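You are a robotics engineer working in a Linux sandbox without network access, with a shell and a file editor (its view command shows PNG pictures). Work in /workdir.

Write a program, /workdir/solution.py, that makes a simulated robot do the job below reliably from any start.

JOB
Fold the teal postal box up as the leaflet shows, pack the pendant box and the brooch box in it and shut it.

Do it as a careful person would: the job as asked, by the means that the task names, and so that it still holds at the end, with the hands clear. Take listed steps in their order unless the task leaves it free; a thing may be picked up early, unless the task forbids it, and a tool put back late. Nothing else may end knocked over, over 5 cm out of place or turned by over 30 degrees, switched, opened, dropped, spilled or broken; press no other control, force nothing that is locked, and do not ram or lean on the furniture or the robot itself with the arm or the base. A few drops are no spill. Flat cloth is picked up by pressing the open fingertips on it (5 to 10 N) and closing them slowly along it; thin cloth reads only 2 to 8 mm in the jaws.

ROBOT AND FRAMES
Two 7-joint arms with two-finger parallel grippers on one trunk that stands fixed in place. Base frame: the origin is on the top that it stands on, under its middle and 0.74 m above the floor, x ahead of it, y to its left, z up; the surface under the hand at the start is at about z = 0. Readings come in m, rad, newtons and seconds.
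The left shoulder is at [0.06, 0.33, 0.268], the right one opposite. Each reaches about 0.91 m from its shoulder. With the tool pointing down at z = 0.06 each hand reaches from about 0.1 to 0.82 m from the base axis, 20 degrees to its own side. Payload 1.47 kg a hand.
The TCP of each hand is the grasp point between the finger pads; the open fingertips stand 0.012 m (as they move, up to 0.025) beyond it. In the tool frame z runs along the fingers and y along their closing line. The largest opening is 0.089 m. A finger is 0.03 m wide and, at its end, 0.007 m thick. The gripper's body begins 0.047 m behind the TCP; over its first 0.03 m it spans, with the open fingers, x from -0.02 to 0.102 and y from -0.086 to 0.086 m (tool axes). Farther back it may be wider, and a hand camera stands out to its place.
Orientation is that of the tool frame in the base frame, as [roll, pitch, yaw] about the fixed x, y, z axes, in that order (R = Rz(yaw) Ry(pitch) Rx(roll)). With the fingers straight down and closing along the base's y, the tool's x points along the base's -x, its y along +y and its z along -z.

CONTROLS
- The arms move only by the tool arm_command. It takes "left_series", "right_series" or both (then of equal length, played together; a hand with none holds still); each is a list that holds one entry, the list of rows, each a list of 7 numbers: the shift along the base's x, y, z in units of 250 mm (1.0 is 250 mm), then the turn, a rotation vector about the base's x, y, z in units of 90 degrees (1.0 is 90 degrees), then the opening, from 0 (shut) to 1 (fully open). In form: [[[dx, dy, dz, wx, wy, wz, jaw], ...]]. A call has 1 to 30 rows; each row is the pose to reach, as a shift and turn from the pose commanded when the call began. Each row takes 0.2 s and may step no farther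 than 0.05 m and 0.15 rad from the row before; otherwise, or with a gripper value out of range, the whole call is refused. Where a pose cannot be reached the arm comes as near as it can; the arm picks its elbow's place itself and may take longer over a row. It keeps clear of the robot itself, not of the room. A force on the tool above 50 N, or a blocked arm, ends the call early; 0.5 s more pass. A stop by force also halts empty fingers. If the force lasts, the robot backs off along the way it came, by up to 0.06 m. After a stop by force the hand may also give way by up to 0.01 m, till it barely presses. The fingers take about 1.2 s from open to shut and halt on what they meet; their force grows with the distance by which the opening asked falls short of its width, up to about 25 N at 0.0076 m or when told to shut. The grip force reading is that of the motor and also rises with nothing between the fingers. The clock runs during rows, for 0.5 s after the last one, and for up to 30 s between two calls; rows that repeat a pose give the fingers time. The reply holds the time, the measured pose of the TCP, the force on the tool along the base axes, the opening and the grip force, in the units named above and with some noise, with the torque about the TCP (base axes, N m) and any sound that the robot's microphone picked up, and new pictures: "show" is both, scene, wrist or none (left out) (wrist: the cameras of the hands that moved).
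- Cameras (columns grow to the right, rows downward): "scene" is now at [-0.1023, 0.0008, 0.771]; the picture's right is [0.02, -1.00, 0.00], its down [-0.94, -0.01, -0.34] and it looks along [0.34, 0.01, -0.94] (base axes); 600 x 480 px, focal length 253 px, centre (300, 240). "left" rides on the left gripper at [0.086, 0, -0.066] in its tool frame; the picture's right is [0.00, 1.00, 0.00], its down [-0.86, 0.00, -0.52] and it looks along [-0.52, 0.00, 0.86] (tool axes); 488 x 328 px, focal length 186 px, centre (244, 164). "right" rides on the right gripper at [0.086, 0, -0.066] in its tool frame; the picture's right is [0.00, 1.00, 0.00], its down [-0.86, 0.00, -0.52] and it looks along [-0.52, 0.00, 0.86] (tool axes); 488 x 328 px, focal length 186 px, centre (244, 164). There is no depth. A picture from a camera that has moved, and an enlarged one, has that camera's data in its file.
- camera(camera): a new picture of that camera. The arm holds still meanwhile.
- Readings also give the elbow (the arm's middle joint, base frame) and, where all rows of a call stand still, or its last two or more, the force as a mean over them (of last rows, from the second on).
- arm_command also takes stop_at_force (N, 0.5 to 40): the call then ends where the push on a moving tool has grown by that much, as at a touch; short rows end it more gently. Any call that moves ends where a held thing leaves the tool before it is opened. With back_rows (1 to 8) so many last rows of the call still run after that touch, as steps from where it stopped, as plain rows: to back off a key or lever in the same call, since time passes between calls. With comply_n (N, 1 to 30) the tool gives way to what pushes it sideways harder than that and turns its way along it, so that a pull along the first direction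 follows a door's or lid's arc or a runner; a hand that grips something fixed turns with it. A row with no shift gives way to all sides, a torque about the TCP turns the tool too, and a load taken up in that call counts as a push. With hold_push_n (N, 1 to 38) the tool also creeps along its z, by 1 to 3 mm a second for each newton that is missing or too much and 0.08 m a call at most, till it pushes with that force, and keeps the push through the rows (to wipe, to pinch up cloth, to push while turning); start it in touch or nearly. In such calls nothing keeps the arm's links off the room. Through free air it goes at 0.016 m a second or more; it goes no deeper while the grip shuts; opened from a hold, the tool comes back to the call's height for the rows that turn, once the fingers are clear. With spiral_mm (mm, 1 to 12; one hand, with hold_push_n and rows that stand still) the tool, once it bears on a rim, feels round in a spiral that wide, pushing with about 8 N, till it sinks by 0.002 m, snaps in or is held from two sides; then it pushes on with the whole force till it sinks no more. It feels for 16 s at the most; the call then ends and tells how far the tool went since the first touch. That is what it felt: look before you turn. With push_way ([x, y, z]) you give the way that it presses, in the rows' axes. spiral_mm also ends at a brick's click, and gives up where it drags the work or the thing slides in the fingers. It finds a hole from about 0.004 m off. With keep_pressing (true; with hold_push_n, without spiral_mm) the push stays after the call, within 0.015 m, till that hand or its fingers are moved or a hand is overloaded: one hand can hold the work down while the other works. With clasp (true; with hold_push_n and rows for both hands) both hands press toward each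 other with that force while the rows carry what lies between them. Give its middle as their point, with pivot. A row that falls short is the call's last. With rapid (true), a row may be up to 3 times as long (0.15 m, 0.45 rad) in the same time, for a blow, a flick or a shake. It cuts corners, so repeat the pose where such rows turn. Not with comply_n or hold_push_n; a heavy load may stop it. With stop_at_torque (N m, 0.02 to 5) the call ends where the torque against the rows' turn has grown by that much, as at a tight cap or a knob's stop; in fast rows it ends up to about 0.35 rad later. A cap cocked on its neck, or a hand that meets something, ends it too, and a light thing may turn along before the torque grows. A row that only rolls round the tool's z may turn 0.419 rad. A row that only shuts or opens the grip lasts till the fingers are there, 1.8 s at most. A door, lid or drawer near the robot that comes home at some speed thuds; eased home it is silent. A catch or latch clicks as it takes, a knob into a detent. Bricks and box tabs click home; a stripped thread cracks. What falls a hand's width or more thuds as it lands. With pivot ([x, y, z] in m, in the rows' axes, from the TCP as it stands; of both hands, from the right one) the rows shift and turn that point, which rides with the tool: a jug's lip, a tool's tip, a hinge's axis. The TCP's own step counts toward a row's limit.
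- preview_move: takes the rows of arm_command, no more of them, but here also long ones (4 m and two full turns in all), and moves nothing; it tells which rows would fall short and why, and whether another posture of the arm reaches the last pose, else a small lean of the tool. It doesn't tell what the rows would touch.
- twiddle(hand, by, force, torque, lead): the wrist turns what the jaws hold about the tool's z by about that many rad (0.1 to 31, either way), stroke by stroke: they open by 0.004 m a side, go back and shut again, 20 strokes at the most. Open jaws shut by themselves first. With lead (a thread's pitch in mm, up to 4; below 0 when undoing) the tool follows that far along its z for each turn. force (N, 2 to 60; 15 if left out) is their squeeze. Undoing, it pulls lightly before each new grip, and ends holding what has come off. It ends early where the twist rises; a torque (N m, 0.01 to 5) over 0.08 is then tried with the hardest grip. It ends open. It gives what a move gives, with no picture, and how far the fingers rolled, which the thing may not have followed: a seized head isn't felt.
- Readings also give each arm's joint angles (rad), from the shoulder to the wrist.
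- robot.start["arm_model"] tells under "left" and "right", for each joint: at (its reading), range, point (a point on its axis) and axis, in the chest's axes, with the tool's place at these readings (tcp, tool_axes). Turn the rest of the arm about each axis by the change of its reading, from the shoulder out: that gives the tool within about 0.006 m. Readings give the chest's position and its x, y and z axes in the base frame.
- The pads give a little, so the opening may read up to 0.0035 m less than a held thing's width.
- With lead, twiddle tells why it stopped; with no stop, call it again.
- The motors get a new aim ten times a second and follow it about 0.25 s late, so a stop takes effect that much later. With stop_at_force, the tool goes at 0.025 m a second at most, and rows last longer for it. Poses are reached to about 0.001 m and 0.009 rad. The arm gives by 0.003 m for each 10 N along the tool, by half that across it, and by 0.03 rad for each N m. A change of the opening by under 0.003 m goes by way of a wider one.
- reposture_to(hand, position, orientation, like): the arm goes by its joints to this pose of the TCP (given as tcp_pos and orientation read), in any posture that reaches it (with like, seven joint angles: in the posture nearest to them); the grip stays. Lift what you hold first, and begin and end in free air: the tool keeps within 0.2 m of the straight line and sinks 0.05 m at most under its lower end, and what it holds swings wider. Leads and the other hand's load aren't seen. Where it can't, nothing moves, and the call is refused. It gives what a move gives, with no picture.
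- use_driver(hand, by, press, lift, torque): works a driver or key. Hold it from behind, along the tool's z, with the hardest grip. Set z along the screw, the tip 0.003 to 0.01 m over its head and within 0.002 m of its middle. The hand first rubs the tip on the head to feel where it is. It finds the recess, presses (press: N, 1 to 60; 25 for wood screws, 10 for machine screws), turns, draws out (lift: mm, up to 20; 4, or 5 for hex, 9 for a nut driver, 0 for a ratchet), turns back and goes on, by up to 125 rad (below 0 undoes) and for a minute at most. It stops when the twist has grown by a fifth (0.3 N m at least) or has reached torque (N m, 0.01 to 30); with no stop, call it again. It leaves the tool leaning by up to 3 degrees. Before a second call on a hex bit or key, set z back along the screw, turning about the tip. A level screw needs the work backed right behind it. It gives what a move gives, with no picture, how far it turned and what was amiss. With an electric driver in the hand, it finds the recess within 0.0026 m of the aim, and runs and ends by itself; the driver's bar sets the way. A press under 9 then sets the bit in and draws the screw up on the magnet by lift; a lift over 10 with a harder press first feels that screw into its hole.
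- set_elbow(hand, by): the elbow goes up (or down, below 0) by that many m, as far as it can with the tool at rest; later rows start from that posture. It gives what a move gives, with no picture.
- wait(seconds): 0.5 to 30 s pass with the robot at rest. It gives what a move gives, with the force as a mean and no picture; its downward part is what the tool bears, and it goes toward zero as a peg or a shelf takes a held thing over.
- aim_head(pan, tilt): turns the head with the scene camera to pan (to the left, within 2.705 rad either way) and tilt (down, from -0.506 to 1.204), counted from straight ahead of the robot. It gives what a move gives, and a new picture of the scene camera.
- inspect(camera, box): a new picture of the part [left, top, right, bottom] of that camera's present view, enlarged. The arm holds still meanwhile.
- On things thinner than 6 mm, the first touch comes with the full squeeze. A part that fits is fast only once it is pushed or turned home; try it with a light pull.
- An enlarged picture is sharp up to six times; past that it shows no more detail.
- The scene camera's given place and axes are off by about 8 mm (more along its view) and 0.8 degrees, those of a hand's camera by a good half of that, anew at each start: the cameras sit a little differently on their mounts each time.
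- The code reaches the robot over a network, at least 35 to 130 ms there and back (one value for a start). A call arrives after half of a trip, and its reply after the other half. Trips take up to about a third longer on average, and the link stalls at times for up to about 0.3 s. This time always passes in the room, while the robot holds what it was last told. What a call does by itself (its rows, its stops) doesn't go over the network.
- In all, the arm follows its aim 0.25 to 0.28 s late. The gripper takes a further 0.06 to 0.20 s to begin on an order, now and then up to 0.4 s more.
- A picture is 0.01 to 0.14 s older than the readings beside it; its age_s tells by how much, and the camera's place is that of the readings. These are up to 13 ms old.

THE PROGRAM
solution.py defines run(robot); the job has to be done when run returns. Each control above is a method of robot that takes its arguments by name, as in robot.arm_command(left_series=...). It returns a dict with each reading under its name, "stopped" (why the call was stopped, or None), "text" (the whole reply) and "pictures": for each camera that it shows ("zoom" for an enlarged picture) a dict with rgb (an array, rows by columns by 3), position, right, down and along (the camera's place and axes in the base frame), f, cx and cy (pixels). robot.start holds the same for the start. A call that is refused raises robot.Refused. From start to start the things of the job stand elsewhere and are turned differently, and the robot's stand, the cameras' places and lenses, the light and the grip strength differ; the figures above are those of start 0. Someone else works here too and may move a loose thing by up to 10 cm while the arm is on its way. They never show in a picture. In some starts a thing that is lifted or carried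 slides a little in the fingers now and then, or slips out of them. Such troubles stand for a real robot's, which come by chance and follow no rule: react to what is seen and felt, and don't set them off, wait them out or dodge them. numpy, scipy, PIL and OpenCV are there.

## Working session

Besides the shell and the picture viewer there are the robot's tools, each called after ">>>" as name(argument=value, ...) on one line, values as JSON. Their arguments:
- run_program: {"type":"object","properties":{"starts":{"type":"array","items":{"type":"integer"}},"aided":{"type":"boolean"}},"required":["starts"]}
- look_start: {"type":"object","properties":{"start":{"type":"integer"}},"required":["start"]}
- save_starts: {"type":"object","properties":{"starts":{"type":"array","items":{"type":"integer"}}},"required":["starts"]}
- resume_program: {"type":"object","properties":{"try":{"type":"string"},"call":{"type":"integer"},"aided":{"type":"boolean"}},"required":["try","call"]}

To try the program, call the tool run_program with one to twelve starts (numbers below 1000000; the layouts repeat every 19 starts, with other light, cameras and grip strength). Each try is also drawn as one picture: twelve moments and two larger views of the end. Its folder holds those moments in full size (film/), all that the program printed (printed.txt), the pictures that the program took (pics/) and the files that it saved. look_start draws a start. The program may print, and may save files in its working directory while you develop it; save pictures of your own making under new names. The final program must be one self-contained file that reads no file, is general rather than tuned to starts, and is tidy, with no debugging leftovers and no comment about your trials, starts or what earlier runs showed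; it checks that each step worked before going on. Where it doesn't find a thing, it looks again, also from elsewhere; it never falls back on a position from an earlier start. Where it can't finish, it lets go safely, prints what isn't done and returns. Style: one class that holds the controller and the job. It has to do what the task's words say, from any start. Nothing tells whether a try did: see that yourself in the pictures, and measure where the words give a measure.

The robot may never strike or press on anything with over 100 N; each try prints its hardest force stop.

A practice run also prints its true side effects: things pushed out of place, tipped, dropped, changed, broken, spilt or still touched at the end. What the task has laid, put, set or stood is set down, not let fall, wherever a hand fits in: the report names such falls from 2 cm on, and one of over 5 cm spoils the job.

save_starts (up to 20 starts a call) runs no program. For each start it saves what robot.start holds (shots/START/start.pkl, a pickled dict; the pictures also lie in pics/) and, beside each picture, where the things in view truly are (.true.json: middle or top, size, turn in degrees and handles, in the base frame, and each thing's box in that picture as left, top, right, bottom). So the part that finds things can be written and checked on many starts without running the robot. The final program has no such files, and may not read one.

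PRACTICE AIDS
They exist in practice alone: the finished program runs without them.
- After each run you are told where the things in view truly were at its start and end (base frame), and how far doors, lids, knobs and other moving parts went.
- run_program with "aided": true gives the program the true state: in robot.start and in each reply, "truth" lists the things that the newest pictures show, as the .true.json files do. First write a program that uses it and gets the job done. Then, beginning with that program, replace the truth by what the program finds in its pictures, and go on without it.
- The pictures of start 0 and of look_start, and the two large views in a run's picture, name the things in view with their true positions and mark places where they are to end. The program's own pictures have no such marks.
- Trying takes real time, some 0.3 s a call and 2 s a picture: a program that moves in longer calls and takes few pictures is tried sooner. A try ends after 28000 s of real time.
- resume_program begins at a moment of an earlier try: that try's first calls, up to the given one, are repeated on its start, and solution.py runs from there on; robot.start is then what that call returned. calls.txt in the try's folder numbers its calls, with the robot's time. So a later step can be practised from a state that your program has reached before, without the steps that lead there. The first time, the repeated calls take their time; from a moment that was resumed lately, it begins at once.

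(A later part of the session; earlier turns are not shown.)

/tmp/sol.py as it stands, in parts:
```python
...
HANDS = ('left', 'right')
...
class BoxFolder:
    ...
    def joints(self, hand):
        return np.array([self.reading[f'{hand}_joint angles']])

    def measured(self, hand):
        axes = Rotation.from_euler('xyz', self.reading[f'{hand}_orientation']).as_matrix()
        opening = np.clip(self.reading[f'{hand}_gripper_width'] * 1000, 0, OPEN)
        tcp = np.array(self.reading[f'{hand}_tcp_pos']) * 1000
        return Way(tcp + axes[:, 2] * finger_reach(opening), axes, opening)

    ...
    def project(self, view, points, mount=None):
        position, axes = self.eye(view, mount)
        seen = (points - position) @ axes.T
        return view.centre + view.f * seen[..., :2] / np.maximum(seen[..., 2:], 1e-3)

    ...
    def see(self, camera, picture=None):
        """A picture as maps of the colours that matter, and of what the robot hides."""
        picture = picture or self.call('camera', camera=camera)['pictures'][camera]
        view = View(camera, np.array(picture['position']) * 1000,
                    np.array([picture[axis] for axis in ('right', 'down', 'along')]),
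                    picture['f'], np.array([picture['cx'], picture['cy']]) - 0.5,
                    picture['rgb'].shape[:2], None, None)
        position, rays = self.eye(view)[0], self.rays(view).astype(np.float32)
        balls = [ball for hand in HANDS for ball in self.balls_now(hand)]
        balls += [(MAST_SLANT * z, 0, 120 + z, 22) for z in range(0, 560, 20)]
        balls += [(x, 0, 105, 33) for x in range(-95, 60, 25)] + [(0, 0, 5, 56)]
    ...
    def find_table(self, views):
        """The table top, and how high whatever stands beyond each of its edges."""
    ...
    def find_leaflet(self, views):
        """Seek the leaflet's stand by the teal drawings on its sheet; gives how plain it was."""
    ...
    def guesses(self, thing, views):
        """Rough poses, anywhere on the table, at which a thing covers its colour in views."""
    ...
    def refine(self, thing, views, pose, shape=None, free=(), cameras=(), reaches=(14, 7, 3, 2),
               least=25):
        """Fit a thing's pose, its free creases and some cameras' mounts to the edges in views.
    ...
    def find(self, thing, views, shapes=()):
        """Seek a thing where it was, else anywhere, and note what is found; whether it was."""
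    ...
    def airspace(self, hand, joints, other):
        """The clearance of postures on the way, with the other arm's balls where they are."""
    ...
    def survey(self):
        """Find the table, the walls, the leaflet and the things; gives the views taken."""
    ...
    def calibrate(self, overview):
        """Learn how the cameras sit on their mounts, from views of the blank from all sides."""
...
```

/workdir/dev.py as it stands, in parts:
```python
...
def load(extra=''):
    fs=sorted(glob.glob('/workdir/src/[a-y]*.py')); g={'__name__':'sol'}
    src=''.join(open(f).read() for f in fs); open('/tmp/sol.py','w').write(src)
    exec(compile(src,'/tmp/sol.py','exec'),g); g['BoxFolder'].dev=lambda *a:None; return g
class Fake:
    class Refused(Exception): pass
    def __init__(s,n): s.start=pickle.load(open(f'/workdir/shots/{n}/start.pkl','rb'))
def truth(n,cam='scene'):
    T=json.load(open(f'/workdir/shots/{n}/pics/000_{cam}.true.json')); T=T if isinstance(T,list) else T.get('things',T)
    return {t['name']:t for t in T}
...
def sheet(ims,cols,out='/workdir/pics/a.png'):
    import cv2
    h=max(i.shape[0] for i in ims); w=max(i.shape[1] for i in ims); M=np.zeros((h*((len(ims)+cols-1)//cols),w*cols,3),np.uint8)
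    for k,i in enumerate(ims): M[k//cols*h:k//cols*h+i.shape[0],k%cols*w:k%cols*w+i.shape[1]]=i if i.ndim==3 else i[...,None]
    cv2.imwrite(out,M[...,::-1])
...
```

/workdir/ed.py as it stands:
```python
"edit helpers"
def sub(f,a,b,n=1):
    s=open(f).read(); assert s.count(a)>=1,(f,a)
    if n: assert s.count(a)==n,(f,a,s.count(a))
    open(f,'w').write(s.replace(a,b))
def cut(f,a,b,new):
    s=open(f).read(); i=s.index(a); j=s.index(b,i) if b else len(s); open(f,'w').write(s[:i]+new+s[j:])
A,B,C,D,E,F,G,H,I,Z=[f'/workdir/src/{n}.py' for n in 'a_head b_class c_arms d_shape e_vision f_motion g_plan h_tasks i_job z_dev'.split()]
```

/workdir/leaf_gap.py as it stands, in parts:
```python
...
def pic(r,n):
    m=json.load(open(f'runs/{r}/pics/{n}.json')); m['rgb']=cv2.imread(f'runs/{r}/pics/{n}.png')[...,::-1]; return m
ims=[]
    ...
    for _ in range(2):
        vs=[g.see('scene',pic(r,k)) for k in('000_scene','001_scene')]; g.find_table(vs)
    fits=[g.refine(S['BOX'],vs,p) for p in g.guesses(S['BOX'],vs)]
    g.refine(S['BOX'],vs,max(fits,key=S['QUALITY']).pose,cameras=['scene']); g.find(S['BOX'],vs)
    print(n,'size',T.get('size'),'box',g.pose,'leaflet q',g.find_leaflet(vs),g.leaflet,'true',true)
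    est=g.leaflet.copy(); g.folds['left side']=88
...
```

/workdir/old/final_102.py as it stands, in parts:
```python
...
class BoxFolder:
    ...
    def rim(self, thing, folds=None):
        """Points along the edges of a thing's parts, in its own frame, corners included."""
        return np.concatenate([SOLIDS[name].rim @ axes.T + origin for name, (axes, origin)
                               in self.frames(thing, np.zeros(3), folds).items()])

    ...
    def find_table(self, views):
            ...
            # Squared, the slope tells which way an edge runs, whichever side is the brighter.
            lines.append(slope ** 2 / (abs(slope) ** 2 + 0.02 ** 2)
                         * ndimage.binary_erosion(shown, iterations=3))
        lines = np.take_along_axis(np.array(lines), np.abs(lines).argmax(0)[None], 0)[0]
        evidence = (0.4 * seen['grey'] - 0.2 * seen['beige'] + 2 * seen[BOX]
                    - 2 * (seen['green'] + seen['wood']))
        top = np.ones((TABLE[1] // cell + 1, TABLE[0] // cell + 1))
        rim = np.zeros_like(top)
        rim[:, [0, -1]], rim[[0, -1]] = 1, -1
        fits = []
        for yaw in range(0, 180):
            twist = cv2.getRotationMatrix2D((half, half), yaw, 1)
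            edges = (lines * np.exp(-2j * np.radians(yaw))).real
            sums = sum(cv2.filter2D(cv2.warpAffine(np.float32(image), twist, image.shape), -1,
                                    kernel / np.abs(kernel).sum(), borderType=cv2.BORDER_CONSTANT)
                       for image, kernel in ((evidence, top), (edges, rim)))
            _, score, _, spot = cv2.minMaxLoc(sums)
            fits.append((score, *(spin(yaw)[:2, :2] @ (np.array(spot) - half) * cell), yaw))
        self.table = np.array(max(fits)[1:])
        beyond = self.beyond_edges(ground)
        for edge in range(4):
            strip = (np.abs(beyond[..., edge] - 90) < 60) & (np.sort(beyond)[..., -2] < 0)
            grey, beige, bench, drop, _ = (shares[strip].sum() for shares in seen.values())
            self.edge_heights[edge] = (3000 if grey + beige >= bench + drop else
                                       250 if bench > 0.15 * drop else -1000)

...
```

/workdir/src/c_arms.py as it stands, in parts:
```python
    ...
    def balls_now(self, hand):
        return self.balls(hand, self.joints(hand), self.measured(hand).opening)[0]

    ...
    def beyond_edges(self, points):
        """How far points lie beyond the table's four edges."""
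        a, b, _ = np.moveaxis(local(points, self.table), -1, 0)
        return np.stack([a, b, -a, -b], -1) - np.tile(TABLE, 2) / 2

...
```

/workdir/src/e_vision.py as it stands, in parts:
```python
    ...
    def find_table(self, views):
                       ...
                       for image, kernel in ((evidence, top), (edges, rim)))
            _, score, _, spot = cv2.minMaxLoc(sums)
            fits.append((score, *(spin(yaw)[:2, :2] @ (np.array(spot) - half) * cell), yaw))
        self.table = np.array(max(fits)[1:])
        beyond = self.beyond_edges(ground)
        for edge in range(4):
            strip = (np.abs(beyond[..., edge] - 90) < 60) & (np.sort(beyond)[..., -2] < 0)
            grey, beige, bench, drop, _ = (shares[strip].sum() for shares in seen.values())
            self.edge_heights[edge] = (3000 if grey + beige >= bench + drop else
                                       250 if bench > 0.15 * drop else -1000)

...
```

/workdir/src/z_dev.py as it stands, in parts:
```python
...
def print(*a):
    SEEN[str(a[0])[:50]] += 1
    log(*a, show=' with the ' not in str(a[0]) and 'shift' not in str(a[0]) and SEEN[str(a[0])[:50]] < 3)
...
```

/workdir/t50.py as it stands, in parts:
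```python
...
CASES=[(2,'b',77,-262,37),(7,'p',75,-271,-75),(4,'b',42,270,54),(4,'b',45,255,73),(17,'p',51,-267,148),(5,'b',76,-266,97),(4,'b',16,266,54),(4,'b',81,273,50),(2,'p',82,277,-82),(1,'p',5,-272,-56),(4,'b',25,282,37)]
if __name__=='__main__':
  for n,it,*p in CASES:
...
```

```bash
cd /workdir; export OMP_NUM_THREADS=1; cat > d660.py <<'E'
from dev import *
import cv2
S=load()
def pic(r,n):
    m=json.load(open(f'runs/{r}/pics/{n}.json')); m['rgb']=cv2.imread(f'runs/{r}/pics/{n}.png')[...,::-1]; return m
r='103_start660'; n=660
g=S['BoxFolder'](Fake(n)); T=truth(n)
for k,t in T.items(): print(k,t.get('centre'),t.get('yaw'))
ims=[]
def draw(v,name):
    im=np.ascontiguousarray(pic(r,name)['rgb']).copy()
    a,b=np.array(S['TABLE'])/2
    c=np.array([(-a,-b,0),(a,-b,0),(a,b,0),(-a,b,0),(-a,-b,0.)]); c=np.concatenate([np.linspace(p,q,30) for p,q in zip(c,c[1:])])
    for p in g.project(v,S['place'](c,g.table)): cv2.circle(im,tuple(int(x) for x in p),1,(255,0,0),-1)
    ims.append(im)
    C=v.colours; ims.append(np.uint8(np.dstack([C['wood']*255+C['beige']*120+C['grey']*0,C['green']*255+C['beige']*120,C['grey']*255])*(1-0.7*v.hidden[...,None])))
for _ in range(2):
    vs=[g.see('scene',pic(r,k)) for k in('000_scene','001_scene')]; g.find_table(vs); print(g.table,g.edge_heights,g.greys)
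draw(vs[1],'001_scene')
fits=[g.refine(S['BOX'],vs,p) for p in g.guesses(S['BOX'],vs)]
g.refine(S['BOX'],vs,max(fits,key=S['QUALITY']).pose,cameras=['scene']); g.find(S['BOX'],vs)
print('box',g.pose,'leaflet q',g.find_leaflet(vs),g.leaflet)
for i in S['ITEMS']: print(i,g.find(i,vs),g.poses[i])
for h in S['HANDS']:
    clear=g.airspace(h,g.stops[h],g.balls_now(S['OTHER'][h])); print(h,(clear>35).sum(),len(clear), g.airspace(h,g.joints(h),g.balls_now(S['OTHER'][h])))
sheet(ims,2)
E
time python d660.py; tail -3 runs/103_start660/printed.txt; tail -2 runs/103_start660/calls.txt; ls runs/103_start660/pics | wc -l; ls runs/103_start660/pics | grep -v scene | grep png | tr '\n' ' '
```

```text
teal postal box [0.236, 0.261, 0.002] -154.0
pendant box [0.492, 0.265, 0.009] 66.0
teal postal box inside None -154.0
brooch box [0.118, -0.009, 0.009] -78.0
postal box leaflet [0.516, -0.048, 0.133] -140.0
teal postal box left front ear [0.294, 0.389, 0.002] None
teal postal box left side [0.334, 0.309, 0.002] None
teal postal box inner wall [0.175, 0.384, 0.002] None
teal postal box wall top [0.186, 0.361, 0.002] None
teal postal box front wall [0.197, 0.338, 0.002] None
teal postal box lid flap [0.345, 0.041, 0.002] None
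teal postal box left lid wing [0.401, 0.151, 0.002] None
teal postal box lid [0.311, 0.11, 0.002] None
teal postal box left back ear [0.372, 0.232, 0.002] None
teal postal box right front ear [0.099, 0.292, 0.002] None
teal postal box back wall [0.275, 0.183, 0.002] None
[323.1  79.5  41. ] [ 3000. -1000.   250.  3000.] {'scene': (array([-0.,  0.], dtype=float32), np.float32(107.74458))}
[323.1  79.5  41. ] [ 3000. -1000.   250.  3000.] {'scene': (array([-0.,  0.], dtype=float32), np.float32(107.74458))}
box [237.5 271.1 207. ] leaflet q 0.5235790916665525 [ 456.4   29.5 -139.4]
pendant box True [496.3 277.6  65.8]
brooch box False None
left 177 216 [116.6]
right 48 216 [78.1]
  setback: there is no place where the next step can be done
Stopped: could not fold the left side and fold the right side.
Not done: stand the sides up, turn the ears in, square the sides, raise the front wall, lock the inner wall, square the back ears, raise the back wall, fold the wings and the flap, set the body down, pack the small boxes, shut the lid.
193 2000.2 s camera
194 2013.9 s camera
334
000_left.png 000_right.png 013_left.png 017_left.png 022_left.png 029_right.png 036_right.png 041_right.png 056_left.png 057_right.png 
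real	0m28.253s
user	0m27.546s
sys	0m0.283s
```

View /workdir/pics/a.png

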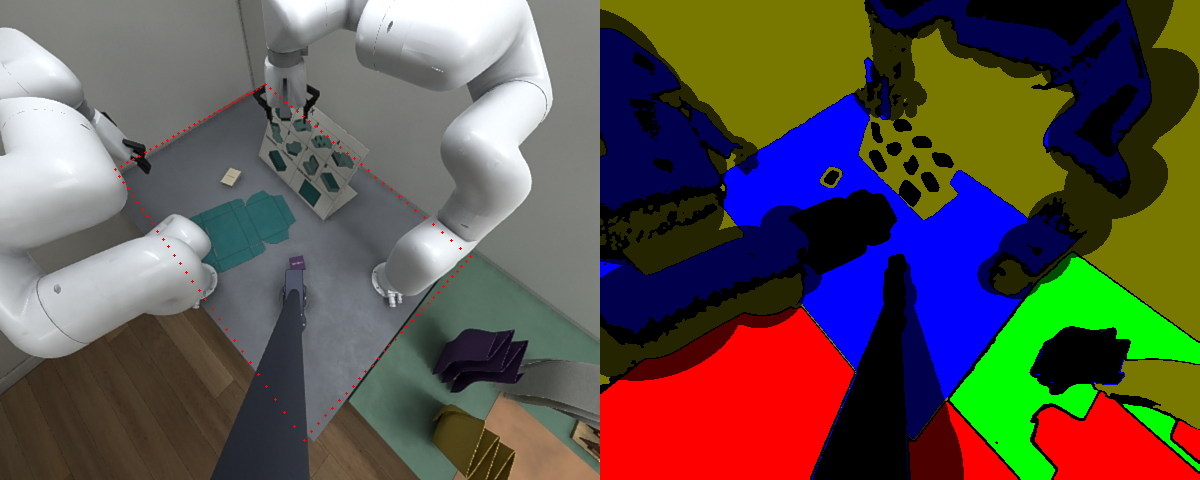

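```bash
cd /workdir; grep -n "def route" -A14 src/f_motion.py; grep -n "TABLE\b\|SHYNESS =\|MIDDLE =" src/a_head.py
```

```text
85:    def route(self, hand, ends, other):
86-        """Postures that lead from one to another, each straight from the last; None if none do."""
87-        _, _, tcp, axes = self.links(hand, ends)
88-        above = [self.follow(hand, ends, Way(tcp + height * UP, axes, OPEN), 8)[0]
89-                 for height in (70, 150, 240)]
90-        stops = np.concatenate([ends, *above, self.stops[hand]])
91-        room = self.airspace(hand, stops, other)
92-        if room[1] < 0:
93-            return None
94-        limits = np.minimum(room - 3, 20)
95-        usable = np.flatnonzero((room > 22) & (self.joint_room(hand, stops) > 0.1)
96-                                | (np.arange(len(stops)) < 8))
97-        lengths = np.linalg.norm((stops[:, None] - stops) * [3, 3, 2, 2, 1, 1, 0.6], axis=-1)
98-
99-        def clear(first, second):
28:TABLE = (1200, 800)
35:MIDDLE = (260, 0)  # of the space that both hands reach
36:SHYNESS = 10  # the robot refuses to swing an arm closer than this to the other
```

```bash
cd /workdir; export OMP_NUM_THREADS=1; cat > replay.py <<'E'
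from dev import *
import cv2,os,copy
def pic(r,n):
    m=json.load(open(f'runs/{r}/pics/{n}.json')); m['rgb']=cv2.imread(f'runs/{r}/pics/{n}.png')[...,::-1]; return m
class Replay(Fake):
    def __init__(s,r,n):
        Fake.__init__(s,n); s.r=r; s.now={k:v for k,v in s.start.items()}; s.now['text']=''; s.now['stopped']=None
        s.q={c:sorted(os.path.basename(f)[:-4] for f in glob.glob(f'runs/{r}/pics/*_{c}.png'))[1:] for c in('scene','left','right')}
    def camera(s,camera): 
        k=s.q[camera].pop(0); print('pic',k); return {**s.now,'pictures':{camera:pic(s.r,k)}}
    def aim_head(s,**k): return s.camera('scene')
    def reposture_to(s,hand,position,orientation,like):
        s.now={**s.now,f'{hand}_tcp_pos':position,f'{hand}_orientation':orientation,f'{hand}_joint angles':like}; return s.now
if __name__=='__main__':
    S=load(); g=S['BoxFolder'](Replay('103_start660',660))
    v=g.survey(); print(g.table,g.edge_heights,g.leaflet,g.poses)
    g.calibrate(v); print(g.table,g.edge_heights,g.leaflet,g.poses,g.mounts)
    for h in S['HANDS']:
        clear=g.airspace(h,g.stops[h],g.balls_now(S['OTHER'][h])); print(h,(clear>35).sum(),len(clear), g.airspace(h,g.joints(h),g.balls_now(S['OTHER'][h])))
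    keep={k:v for k,v in g.__dict__.items() if k!='robot'}; keep['aim']={h:tuple(w) for h,w in g.aim.items()}
    pickle.dump((keep,g.robot.now,g.robot.q),open('/tmp/660.pkl','wb'))
E
time python replay.py
```

```text
pic 001_scene
[323.1  79.5  41. ] [ 3000. -1000.   250.  3000.] [ 456.4   29.5 -139.4] {'postal box': array([237.5, 271.1, 207. ]), 'pendant box': array([496.3, 277.6,  65.8]), 'brooch box': None}
pic 008_scene
pic 013_left
pic 017_left
pic 022_left
pic 029_right
pic 036_right
pic 041_right
pic 049_scene
[350.7  56.6  45. ] [3000. 3000.  250. 3000.] [ 453.5   17.7 -139.9] {'postal box': array([235.8, 260.2, 206.6]), 'pendant box': array([496.3, 277.6,  65.8]), 'brooch box': None} {'scene': array([ -0.9,  -0.6,  -0.1,  10.9,  -0.6, -12.3]), 'left': array([ 0.1, -0.1, -0.1, -1.2,  5.7,  0.5]), 'right': array([-0. ,  0. , -0.2, -1.8,  1.5, -2.8])}
left 0 216 [-234.2]
right 55 216 [63.1]
real	0m36.185s
user	0m35.112s
sys	0m0.329s
```

```bash
cd /workdir; export OMP_NUM_THREADS=1; cat > strips.py <<'E'
from replay import *
import io,contextlib
src=''.join(open(f).read() for f in sorted(glob.glob('src/[a-y]*.py')))
src=src.replace("            self.edge_heights[edge] = (3000","            self.log.append((edge,int(grey+beige),int(bench),int(drop),int(max(self.beyond_edges(self.balls_now(h)[:,:3])[:,edge].max() for h in HANDS))))\n            self.edge_heights[edge] = (3000")
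S={'__name__':'s'}; exec(src,S)
for r in sys.argv[1:]:
    n=int(r.split('start')[1])
    if not os.path.exists(f'shots/{n}'): print('no shots',n); continue
    g=S['BoxFolder'](Replay(r,n)); g.log=[]
    fl=g.find_leaflet; g.find_leaflet=lambda v: fl(v) if g.leaflet is None else 1
    with contextlib.redirect_stdout(io.StringIO()):
        v=g.survey(); t0=g.table.copy(); l0=g.log[-4:]; 
        keepv=[]; ft=g.find_table
        g.find_table=lambda vs:(keepv.extend(vs),ft(vs))
        g.calibrate(v)
    print(n,'L',n%19,t0,l0,'\n        ',g.table,g.log[-4:],g.edge_heights,flush=True)
    pickle.dump(([tuple(x) for x in keepv],g.mounts,g.reading,g.table),open(f'/tmp/tab_{n}.pkl','wb'))
E
ls runs | grep "^10[013]" | tr '\n' ' '; echo; ls shots | tr '\n' ' '
```

```text
100_start600 100_start601 100_start602 100_start603 100_start605 100_start606 100_start607 100_start608 100_start609 100_start610 100_start611 100_start612 101_start613 101_start614 101_start615 101_start616 101_start617 101_start618 101_start619 101_start620 101_start621 101_start622 101_start624 101_start625 103_start626 103_start627 103_start629 103_start630 103_start633 103_start636 103_start638 103_start649 103_start652 103_start655 103_start660 
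0 1 10 100 1000 1001 1002 1004 1005 1006 1007 1008 1009 101 1010 1011 1012 1013 1014 1015 1016 1017 1018 1019 102 1020 103 104 105 106 107 108 109 11 111 112 113 114 115 116 117 118 119 12 120 121 122 123 124 125 126 127 128 13 130 131 132 133 134 135 136 137 138 139 14 140 141 142 143 144 145 146 147 149 150 151 152 153 154 155 156 157 158 159 16 160 161 162 17 18 19 19000 190000 190001 190002 190003 190004 190005 190006 190007 190008 190009 19001 190010 190011 190012 190013 190014 190016 190017 190018 19002 190021 190022 19003 19004 19005 19006 19007 19008 19009 19010 19011 19012 19013 19014 19016 19017 19018 19019 19020 2 20 21 22 23 24 25 26 27 28 29 3 30 31 32 33 35 36 37 4 40 43 5 514 516 535 570000 570001 570002 570003 570004 570005 570006 570007 570008 570009 570010 570011 570012 570013 570014 570016 570017 570018 570024 570025 6 611 614 622 660 7 8 9 
```

>>> save_starts(starts=[603,611,614,622,626,627,629,630,633,636,638,649,652,655])

```text
shots/603: start.pkl, pics/000_scene.true.json, pics/000_right.true.json, pics/000_left.true.json
shots/611: start.pkl, pics/000_scene.true.json, pics/000_right.true.json, pics/000_left.true.json
shots/614: start.pkl, pics/000_scene.true.json, pics/000_right.true.json, pics/000_left.true.json
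shots/622: start.pkl, pics/000_scene.true.json, pics/000_right.true.json, pics/000_left.true.json
shots/626: start.pkl, pics/000_scene.true.json, pics/000_right.true.json, pics/000_left.true.json
shots/627: start.pkl, pics/000_scene.true.json, pics/000_right.true.json, pics/000_left.true.json
shots/629: start.pkl, pics/000_scene.true.json, pics/000_right.true.json, pics/000_left.true.json
shots/630: start.pkl, pics/000_scene.true.json, pics/000_right.true.json, pics/000_left.true.json
shots/633: start.pkl, pics/000_scene.true.json, pics/000_right.true.json, pics/000_left.true.json
shots/636: start.pkl, pics/000_scene.true.json, pics/000_right.true.json, pics/000_left.true.json
shots/638: start.pkl, pics/000_scene.true.json, pics/000_right.true.json, pics/000_left.true.json
shots/649: start.pkl, pics/000_scene.true.json, pics/000_right.true.json, pics/000_left.true.json
shots/652: start.pkl, pics/000_scene.true.json, pics/000_right.true.json, pics/000_left.true.json
shots/655: start.pkl, pics/000_scene.true.json, pics/000_right.true.json, pics/000_left.true.json
```

```bash
cd /workdir; export OMP_NUM_THREADS=1; (timeout 170 python strips.py 103_start660 101_start622 101_start614 103_start633 103_start627 103_start638 > /tmp/s1.txt 2>&1 &  timeout 170 python strips.py 100_start603 103_start630 103_start649 103_start652 103_start626 103_start655 > /tmp/s2.txt 2>&1; wait); cat /tmp/s1.txt /tmp/s2.txt
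cat > ov.py <<'E'
from replay import *
S=load(); ims=[]
for r,n in (('103_start660',660),('101_start622',622)):
    g=S['BoxFolder'](Fake(n)); vs,g.mounts,g.reading,g.table=pickle.load(open(f'/tmp/tab_{n}.pkl','rb')); v=S['View'](*vs[-1])
    q=Replay(r,n).q['scene']; im=np.ascontiguousarray(pic(r,q[2])['rgb']).copy()
    a,b=np.array(S['TABLE'])/2
    c=np.array([(-a,-b,0),(a,-b,0),(a,b,0),(-a,b,0),(-a,-b,0.)]); c=np.concatenate([np.linspace(p,q,30) for p,q in zip(c,c[1:])])
    for p in g.project(v,S['place'](c,g.table)): cv2.circle(im,tuple(int(x) for x in p),1,(255,0,0),-1)
    ims.append(im); C=v.colours; ims.append(np.uint8(np.dstack([C['wood']*255+C['beige']*120,C['green']*255+C['beige']*120,C['grey']*255])*(1-0.7*v.hidden[...,None])))
sheet(ims,2)
E
python ov.py
```

```text
660 L 14 [323.1  79.5  41. ] [(0, 1193, 0, 0, -338), (1, 103, 0, 732, -10), (2, 2, 1097, 82, -132), (3, 1303, 0, 0, -181)] 
         [350.7  56.6  45. ] [(0, 1473, 0, 0, -401), (1, 673, 0, 645, 166), (2, 47, 1164, 159, 45), (3, 1749, 0, 0, -121)] [3000. 3000.  250. 3000.]
622 L 14 [305.5  79.2  45. ] [(0, 1270, 0, 0, -291), (1, 59, 0, 922, -4), (2, 10, 1031, 133, -137), (3, 1219, 0, 0, -212)] 
         [320.9  90.5  46. ] [(0, 1447, 0, 0, -401), (1, 583, 0, 949, 121), (2, 18, 1011, 153, 50), (3, 1628, 0, 0, -81)] [ 3000. -1000.   250.  3000.]
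614 L 6 [311.1 152.7  45. ] [(0, 944, 0, 0, -217), (1, 405, 0, 1161, -85), (2, 0, 888, 0, -81), (3, 1511, 0, 0, -147)] 
         [325.3 164.1  46. ] [(0, 1176, 0, 0, -457), (1, 702, 0, 1209, 73), (2, 0, 911, 0, 13), (3, 2005, 0, 0, -111)] [ 3000. -1000.   250.  3000.]
633 L 6 [370.3 146.3  44. ] [(0, 1285, 0, 0, -285), (1, 9, 0, 995, -20), (2, 2, 929, 6, -45), (3, 1510, 0, 0, -183)] 
         [328.1 169.7  45. ] [(0, 1468, 0, 0, -366), (1, 711, 0, 1050, 43), (2, 2, 983, 4, -57), (3, 1670, 0, 0, -161)] [ 3000. -1000.   250.  3000.]
627 L 0 [312. -40.  90.] [(0, 1054, 0, 0, -143), (1, 509, 0, 1385, -64), (2, 54, 734, 113, -171), (3, 1004, 0, 0, -236)] 
         [312. -56.  90.] [(0, 1209, 0, 0, -113), (1, 494, 0, 1407, 2), (2, 63, 1082, 92, -226), (3, 1464, 0, 0, -299)] [ 3000. -1000.   250.  3000.]
638 L 11 [-24.  72.  90.] [(0, 0, 181, 0, -172), (1, 0, 0, 0, -421), (2, 1013, 0, 0, -197), (3, 478, 0, 1596, 193)] 
         [-16.  56.  90.] [(0, 1, 1212, 269, -225), (1, 2250, 0, 0, -310), (2, 1474, 0, 0, -78), (3, 572, 0, 1761, 28)] [  250.  3000.  3000. -1000.]
603 L 14 [305.5  79.2  45. ] [(0, 1276, 0, 0, -183), (1, 57, 0, 1004, -15), (2, 23, 1157, 37, -137), (3, 1009, 0, 0, -192)] 
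         [316.8  90.5  45. ] [(0, 1401, 0, 0, -401), (1, 630, 0, 998, 117), (2, 27, 1168, 54, 45), (3, 1478, 0, 0, -73)] [ 3000. -1000.   250.  3000.]
630 L 3 [339.4 101.8  45. ] [(0, 1444, 0, 0, -253), (1, 0, 0, 1222, 2), (2, 1, 932, 110, -96), (3, 1482, 0, 0, -222)] 
         [328.1  90.5  45. ] [(0, 1510, 0, 0, -409), (1, 603, 0, 1214, 125), (2, 9, 963, 143, 53), (3, 2045, 0, 0, -81)] [ 3000. -1000.   250.  3000.]
649 L 3 [329.6  84.8  44. ] [(0, 941, 0, 0, -335), (1, 3, 0, 994, -12), (2, 1, 976, 31, -116), (3, 1594, 0, 0, -220)] 
         [326.5  96.2  46. ] [(0, 1313, 0, 0, -409), (1, 601, 0, 1044, 121), (2, 2, 935, 28, 58), (3, 1974, 0, 0, -81)] [ 3000. -1000.   250.  3000.]
652 L 6 [333.8 158.2  43. ] [(0, 1240, 0, 0, -274), (1, 18, 0, 1148, -22), (2, 5, 817, 1, -65), (3, 1592, 0, 0, -159)] 
         [325.3 164.1  46. ] [(0, 1485, 0, 0, -457), (1, 693, 0, 1183, 73), (2, 3, 814, 15, 13), (3, 1752, 0, 0, -111)] [ 3000. -1000.   250.  3000.]
626 L 18 [24. -8. 90.] [(0, 3, 711, 235, -190), (1, 940, 0, 0, -348), (2, 1027, 0, 0, -81), (3, 555, 0, 1680, 52)] 
         [32. -0. 90.] [(0, 17, 961, 251, -169), (1, 1247, 0, 0, -277), (2, 1213, 0, 0, -170), (3, 551, 0, 1684, -19)] [  250.  3000.  3000. -1000.]
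655 L 9 [264.  96.  90.] [(0, 366, 0, 0, -18), (1, 624, 0, 1275, -72), (2, 0, 691, 243, -173), (3, 1631, 0, 0, -235)] 
         [264.  96.  90.] [(0, 877, 0, 0, -353), (1, 623, 0, 1284, -112), (2, 12, 715, 256, -173), (3, 1620, 0, 0, -314)] [ 3000. -1000.   250.  3000.]
```

View /workdir/pics/a.png

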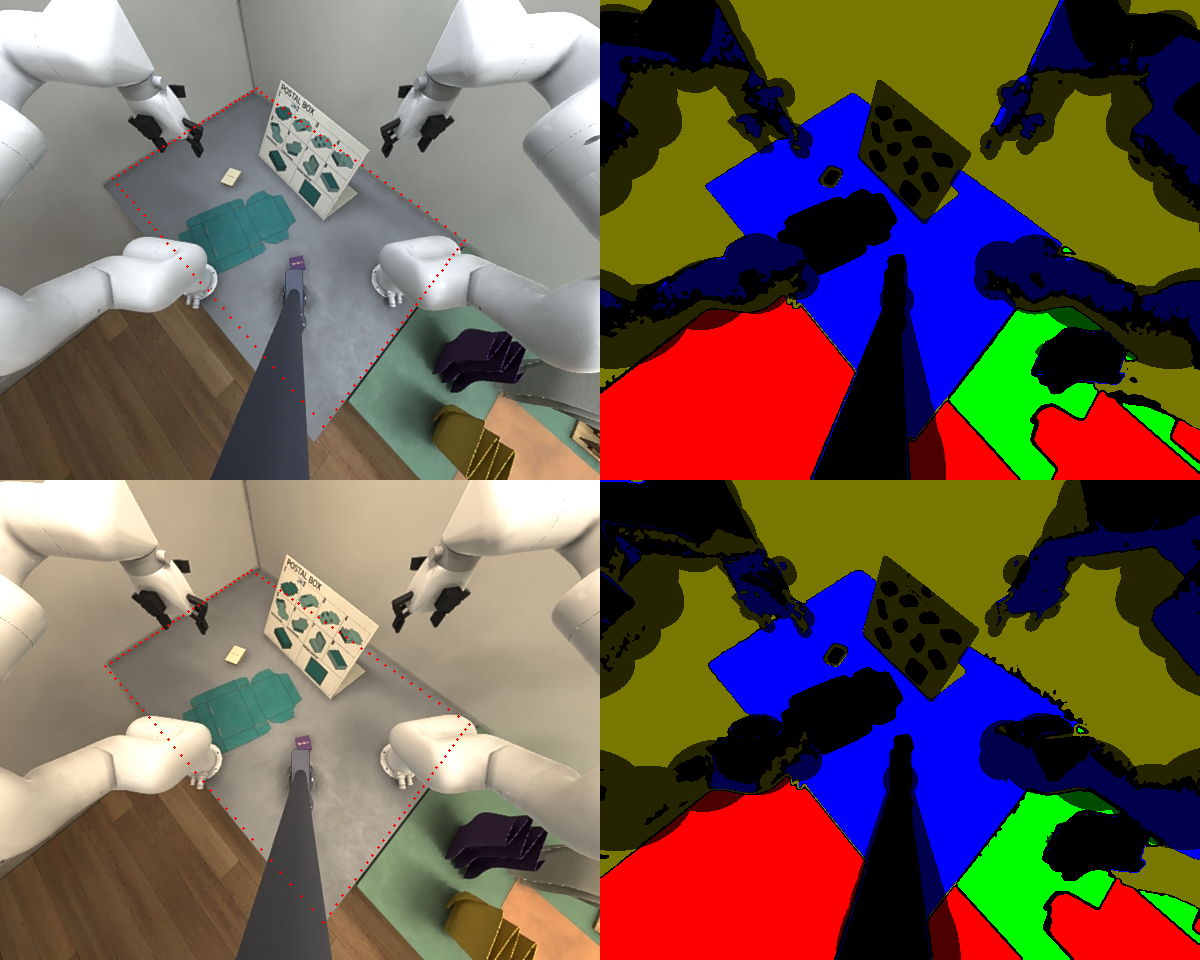

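```bash
cd /workdir; export OMP_NUM_THREADS=1; python - <<'E'
from ed import *
sub(E,"""        rim[:, [0, -1]], rim[[0, -1]] = 1, -1
""","""        rim[:, [0, -1]], rim[[0, -1]] = 1, -1
        border = np.pad(top, 6, constant_values=-1)  # the table's colour ends at its rim
        border[12:-12, 12:-12] = 0
""")
sub(E,"""                       for image, kernel in ((evidence, top), (edges, rim)))
""","""                       for image, kernel in ((evidence, top), (edges, rim),
                                             (evidence.clip(-0.4, 0.4), border)))
""")
sub(E,"(3000 if grey + beige >= bench + drop else","(3000 if grey + beige >= 4 * (bench + drop) else")
E
cat > tabcmp.py <<'E'
from replay import *
S=load(); O={'__name__':'o'}; exec(open('old/final_102.py').read(),O)
if sys.argv[1]=='a':
  for f in sorted(glob.glob('/tmp/tab_*.pkl'),key=lambda f:int(f[9:-4])%19):
    n=int(f[9:-4]); g=S['BoxFolder'](Fake(n)); vs,g.mounts,g.reading,t=pickle.load(open(f,'rb')); g.table=t
    g.find_table([S['View'](*v) for v in vs]); print(n,'L',n%19,t,'->',g.table,g.edge_heights,flush=True)
ids=[l+b for l in ((3,6,14) if sys.argv[1]=='a' else (0,1,2,4,5,7,8,9,10,11,12,13,16,17,18)) for b in ((190000,570000) if sys.argv[1]=='a' else (570000,))]
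for n in ids:
    out=[]
    for M in (O,S):
        g=M['BoxFolder'](Fake(n)); g.find_table([g.see('scene',g.robot.start['pictures']['scene'])]); out+=[g.table,g.edge_heights]
    print('first L',n%19,*out,flush=True)
E
(timeout 80 python tabcmp.py a > /tmp/s1.txt 2>&1 & timeout 80 python tabcmp.py b > /tmp/s2.txt 2>&1; wait); cat /tmp/s1.txt /tmp/s2.txt
```

```text
627 L 0 [312. -56.  90.] -> [312. -56.  90.] [ 3000. -1000.   250.  3000.]
630 L 3 [328.1  90.5  45. ] -> [328.1  90.5  45. ] [ 3000. -1000.   250.  3000.]
649 L 3 [326.5  96.2  46. ] -> [328.1  90.5  45. ] [ 3000. -1000.   250.  3000.]
614 L 6 [325.3 164.1  46. ] -> [325.3 164.1  46. ] [ 3000. -1000.   250.  3000.]
652 L 6 [325.3 164.1  46. ] -> [325.3 164.1  46. ] [ 3000. -1000.   250.  3000.]
633 L 6 [328.1 169.7  45. ] -> [322.4 164.   45. ] [ 3000. -1000.   250.  3000.]
655 L 9 [264.  96.  90.] -> [264.  96.  90.] [ 3000. -1000.   250.  3000.]
638 L 11 [-16.  56.  90.] -> [-16.  56.  90.] [  250.  3000.  3000. -1000.]
660 L 14 [350.7  56.6  45. ] -> [322.4  84.9  45. ] [ 3000. -1000.   250.  3000.]
603 L 14 [316.8  90.5  45. ] -> [316.8  90.5  45. ] [ 3000. -1000.   250.  3000.]
622 L 14 [320.9  90.5  46. ] -> [320.9  90.5  46. ] [ 3000. -1000.   250.  3000.]
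626 L 18 [32. -0. 90.] -> [32.  8. 90.] [  250.  3000.  3000. -1000.]
first L 3 [322.4  84.9  45. ] [ 3000. -1000.   250.  3000.] [316.8  79.2  45. ] [ 3000. -1000.   250.  3000.]
first L 3 [329.6  84.8  44. ] [ 3000. -1000.  3000.  3000.] [322.4  84.9  45. ] [ 3000. -1000.  3000.  3000.]
first L 6 [345.5 169.1  43. ] [ 3000. -1000.   250.  3000.] [345.5 169.1  43. ] [ 3000. -1000.   250.  3000.]
first L 6 [333.7 170.1  47. ] [ 3000. -1000.   250.  3000.] [333.7 170.1  47. ] [ 3000. -1000.   250.  3000.]
first L 14 [329.6  84.8  44. ] [ 3000. -1000.   250.  3000.] [329.6  84.8  44. ] [ 3000. -1000.   250.  3000.]
first L 14 [352.6 107.   44. ] [ 3000. -1000.   250.  3000.] [330.2 107.8  47. ] [ 3000. -1000.   250.  3000.]
first L 0 [320.8 -42.4  91. ] [ 3000. -1000.   250.  3000.] [328.8 -42.3  91. ] [ 3000. -1000.   250.  3000.]
first L 1 [ 33.8 103.4  89. ] [  250.  3000.  3000. -1000.] [ 33.8 103.4  89. ] [  250.  3000.  3000. -1000.]
first L 2 [304. -56.  90.] [ 3000. -1000.   250.  3000.] [304. -56.  90.] [ 3000. -1000.   250.  3000.]
first L 4 [-24.  48.  90.] [  250.  3000.  3000. -1000.] [-24.  48.  90.] [  250.  3000.  3000. -1000.]
first L 5 [328.  32.  90.] [ 3000. -1000.   250.  3000.] [328.  32.  90.] [ 3000. -1000.   250.  3000.]
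first L 7 [ 8. 16. 90.] [  250.  3000.  3000. -1000.] [ 8. 16. 90.] [  250.  3000.  3000. -1000.]
first L 8 [-32.  40.  90.] [  250.  3000.  3000. -1000.] [-32.  40.  90.] [  250.  3000.  3000. -1000.]
first L 9 [265.6  91.4  89. ] [ 3000. -1000.   250.  3000.] [265.6  91.4  89. ] [ 3000. -1000.   250.  3000.]
first L 10 [ 0. 40. 90.] [  250.  3000.  3000. -1000.] [ 0. 40. 90.] [  250.  3000.  3000. -1000.]
first L 11 [-14.9  64.3  89. ] [  250.  3000.  3000. -1000.] [-14.9  64.3  89. ] [  250.  3000.  3000. -1000.]
first L 12 [48.  8. 90.] [  250.  3000.  3000. -1000.] [48.  8. 90.] [  250.  3000.  3000. -1000.]
first L 13 [40. -8. 90.] [  250.  3000.  3000. -1000.] [40. -8. 90.] [  250.  3000.  3000. -1000.]
```

```bash
cd /workdir; cat src/[a-y]*.py > solution.py; cp solution.py old/final_104.py; cp -r src old/src_104; diff old/final_102.py solution.py; awk 'length>100' solution.py | wc -l; python -c "import solution; print('ok')"; md5sum solution.py
```

```text
700a701,702
>         border = np.pad(top, 6, constant_values=-1)  # the table's colour ends at its rim
>         border[12:-12, 12:-12] = 0
707c709,710
<                        for image, kernel in ((evidence, top), (edges, rim)))
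---
>                        for image, kernel in ((evidence, top), (edges, rim),
>                                              (evidence.clip(-0.4, 0.4), border)))
715c718
<             self.edge_heights[edge] = (3000 if grey + beige >= bench + drop else
---
>             self.edge_heights[edge] = (3000 if grey + beige >= 4 * (bench + drop) else
0
ok
b94a7ad0647b96b26efc1870216b998a  solution.py
```

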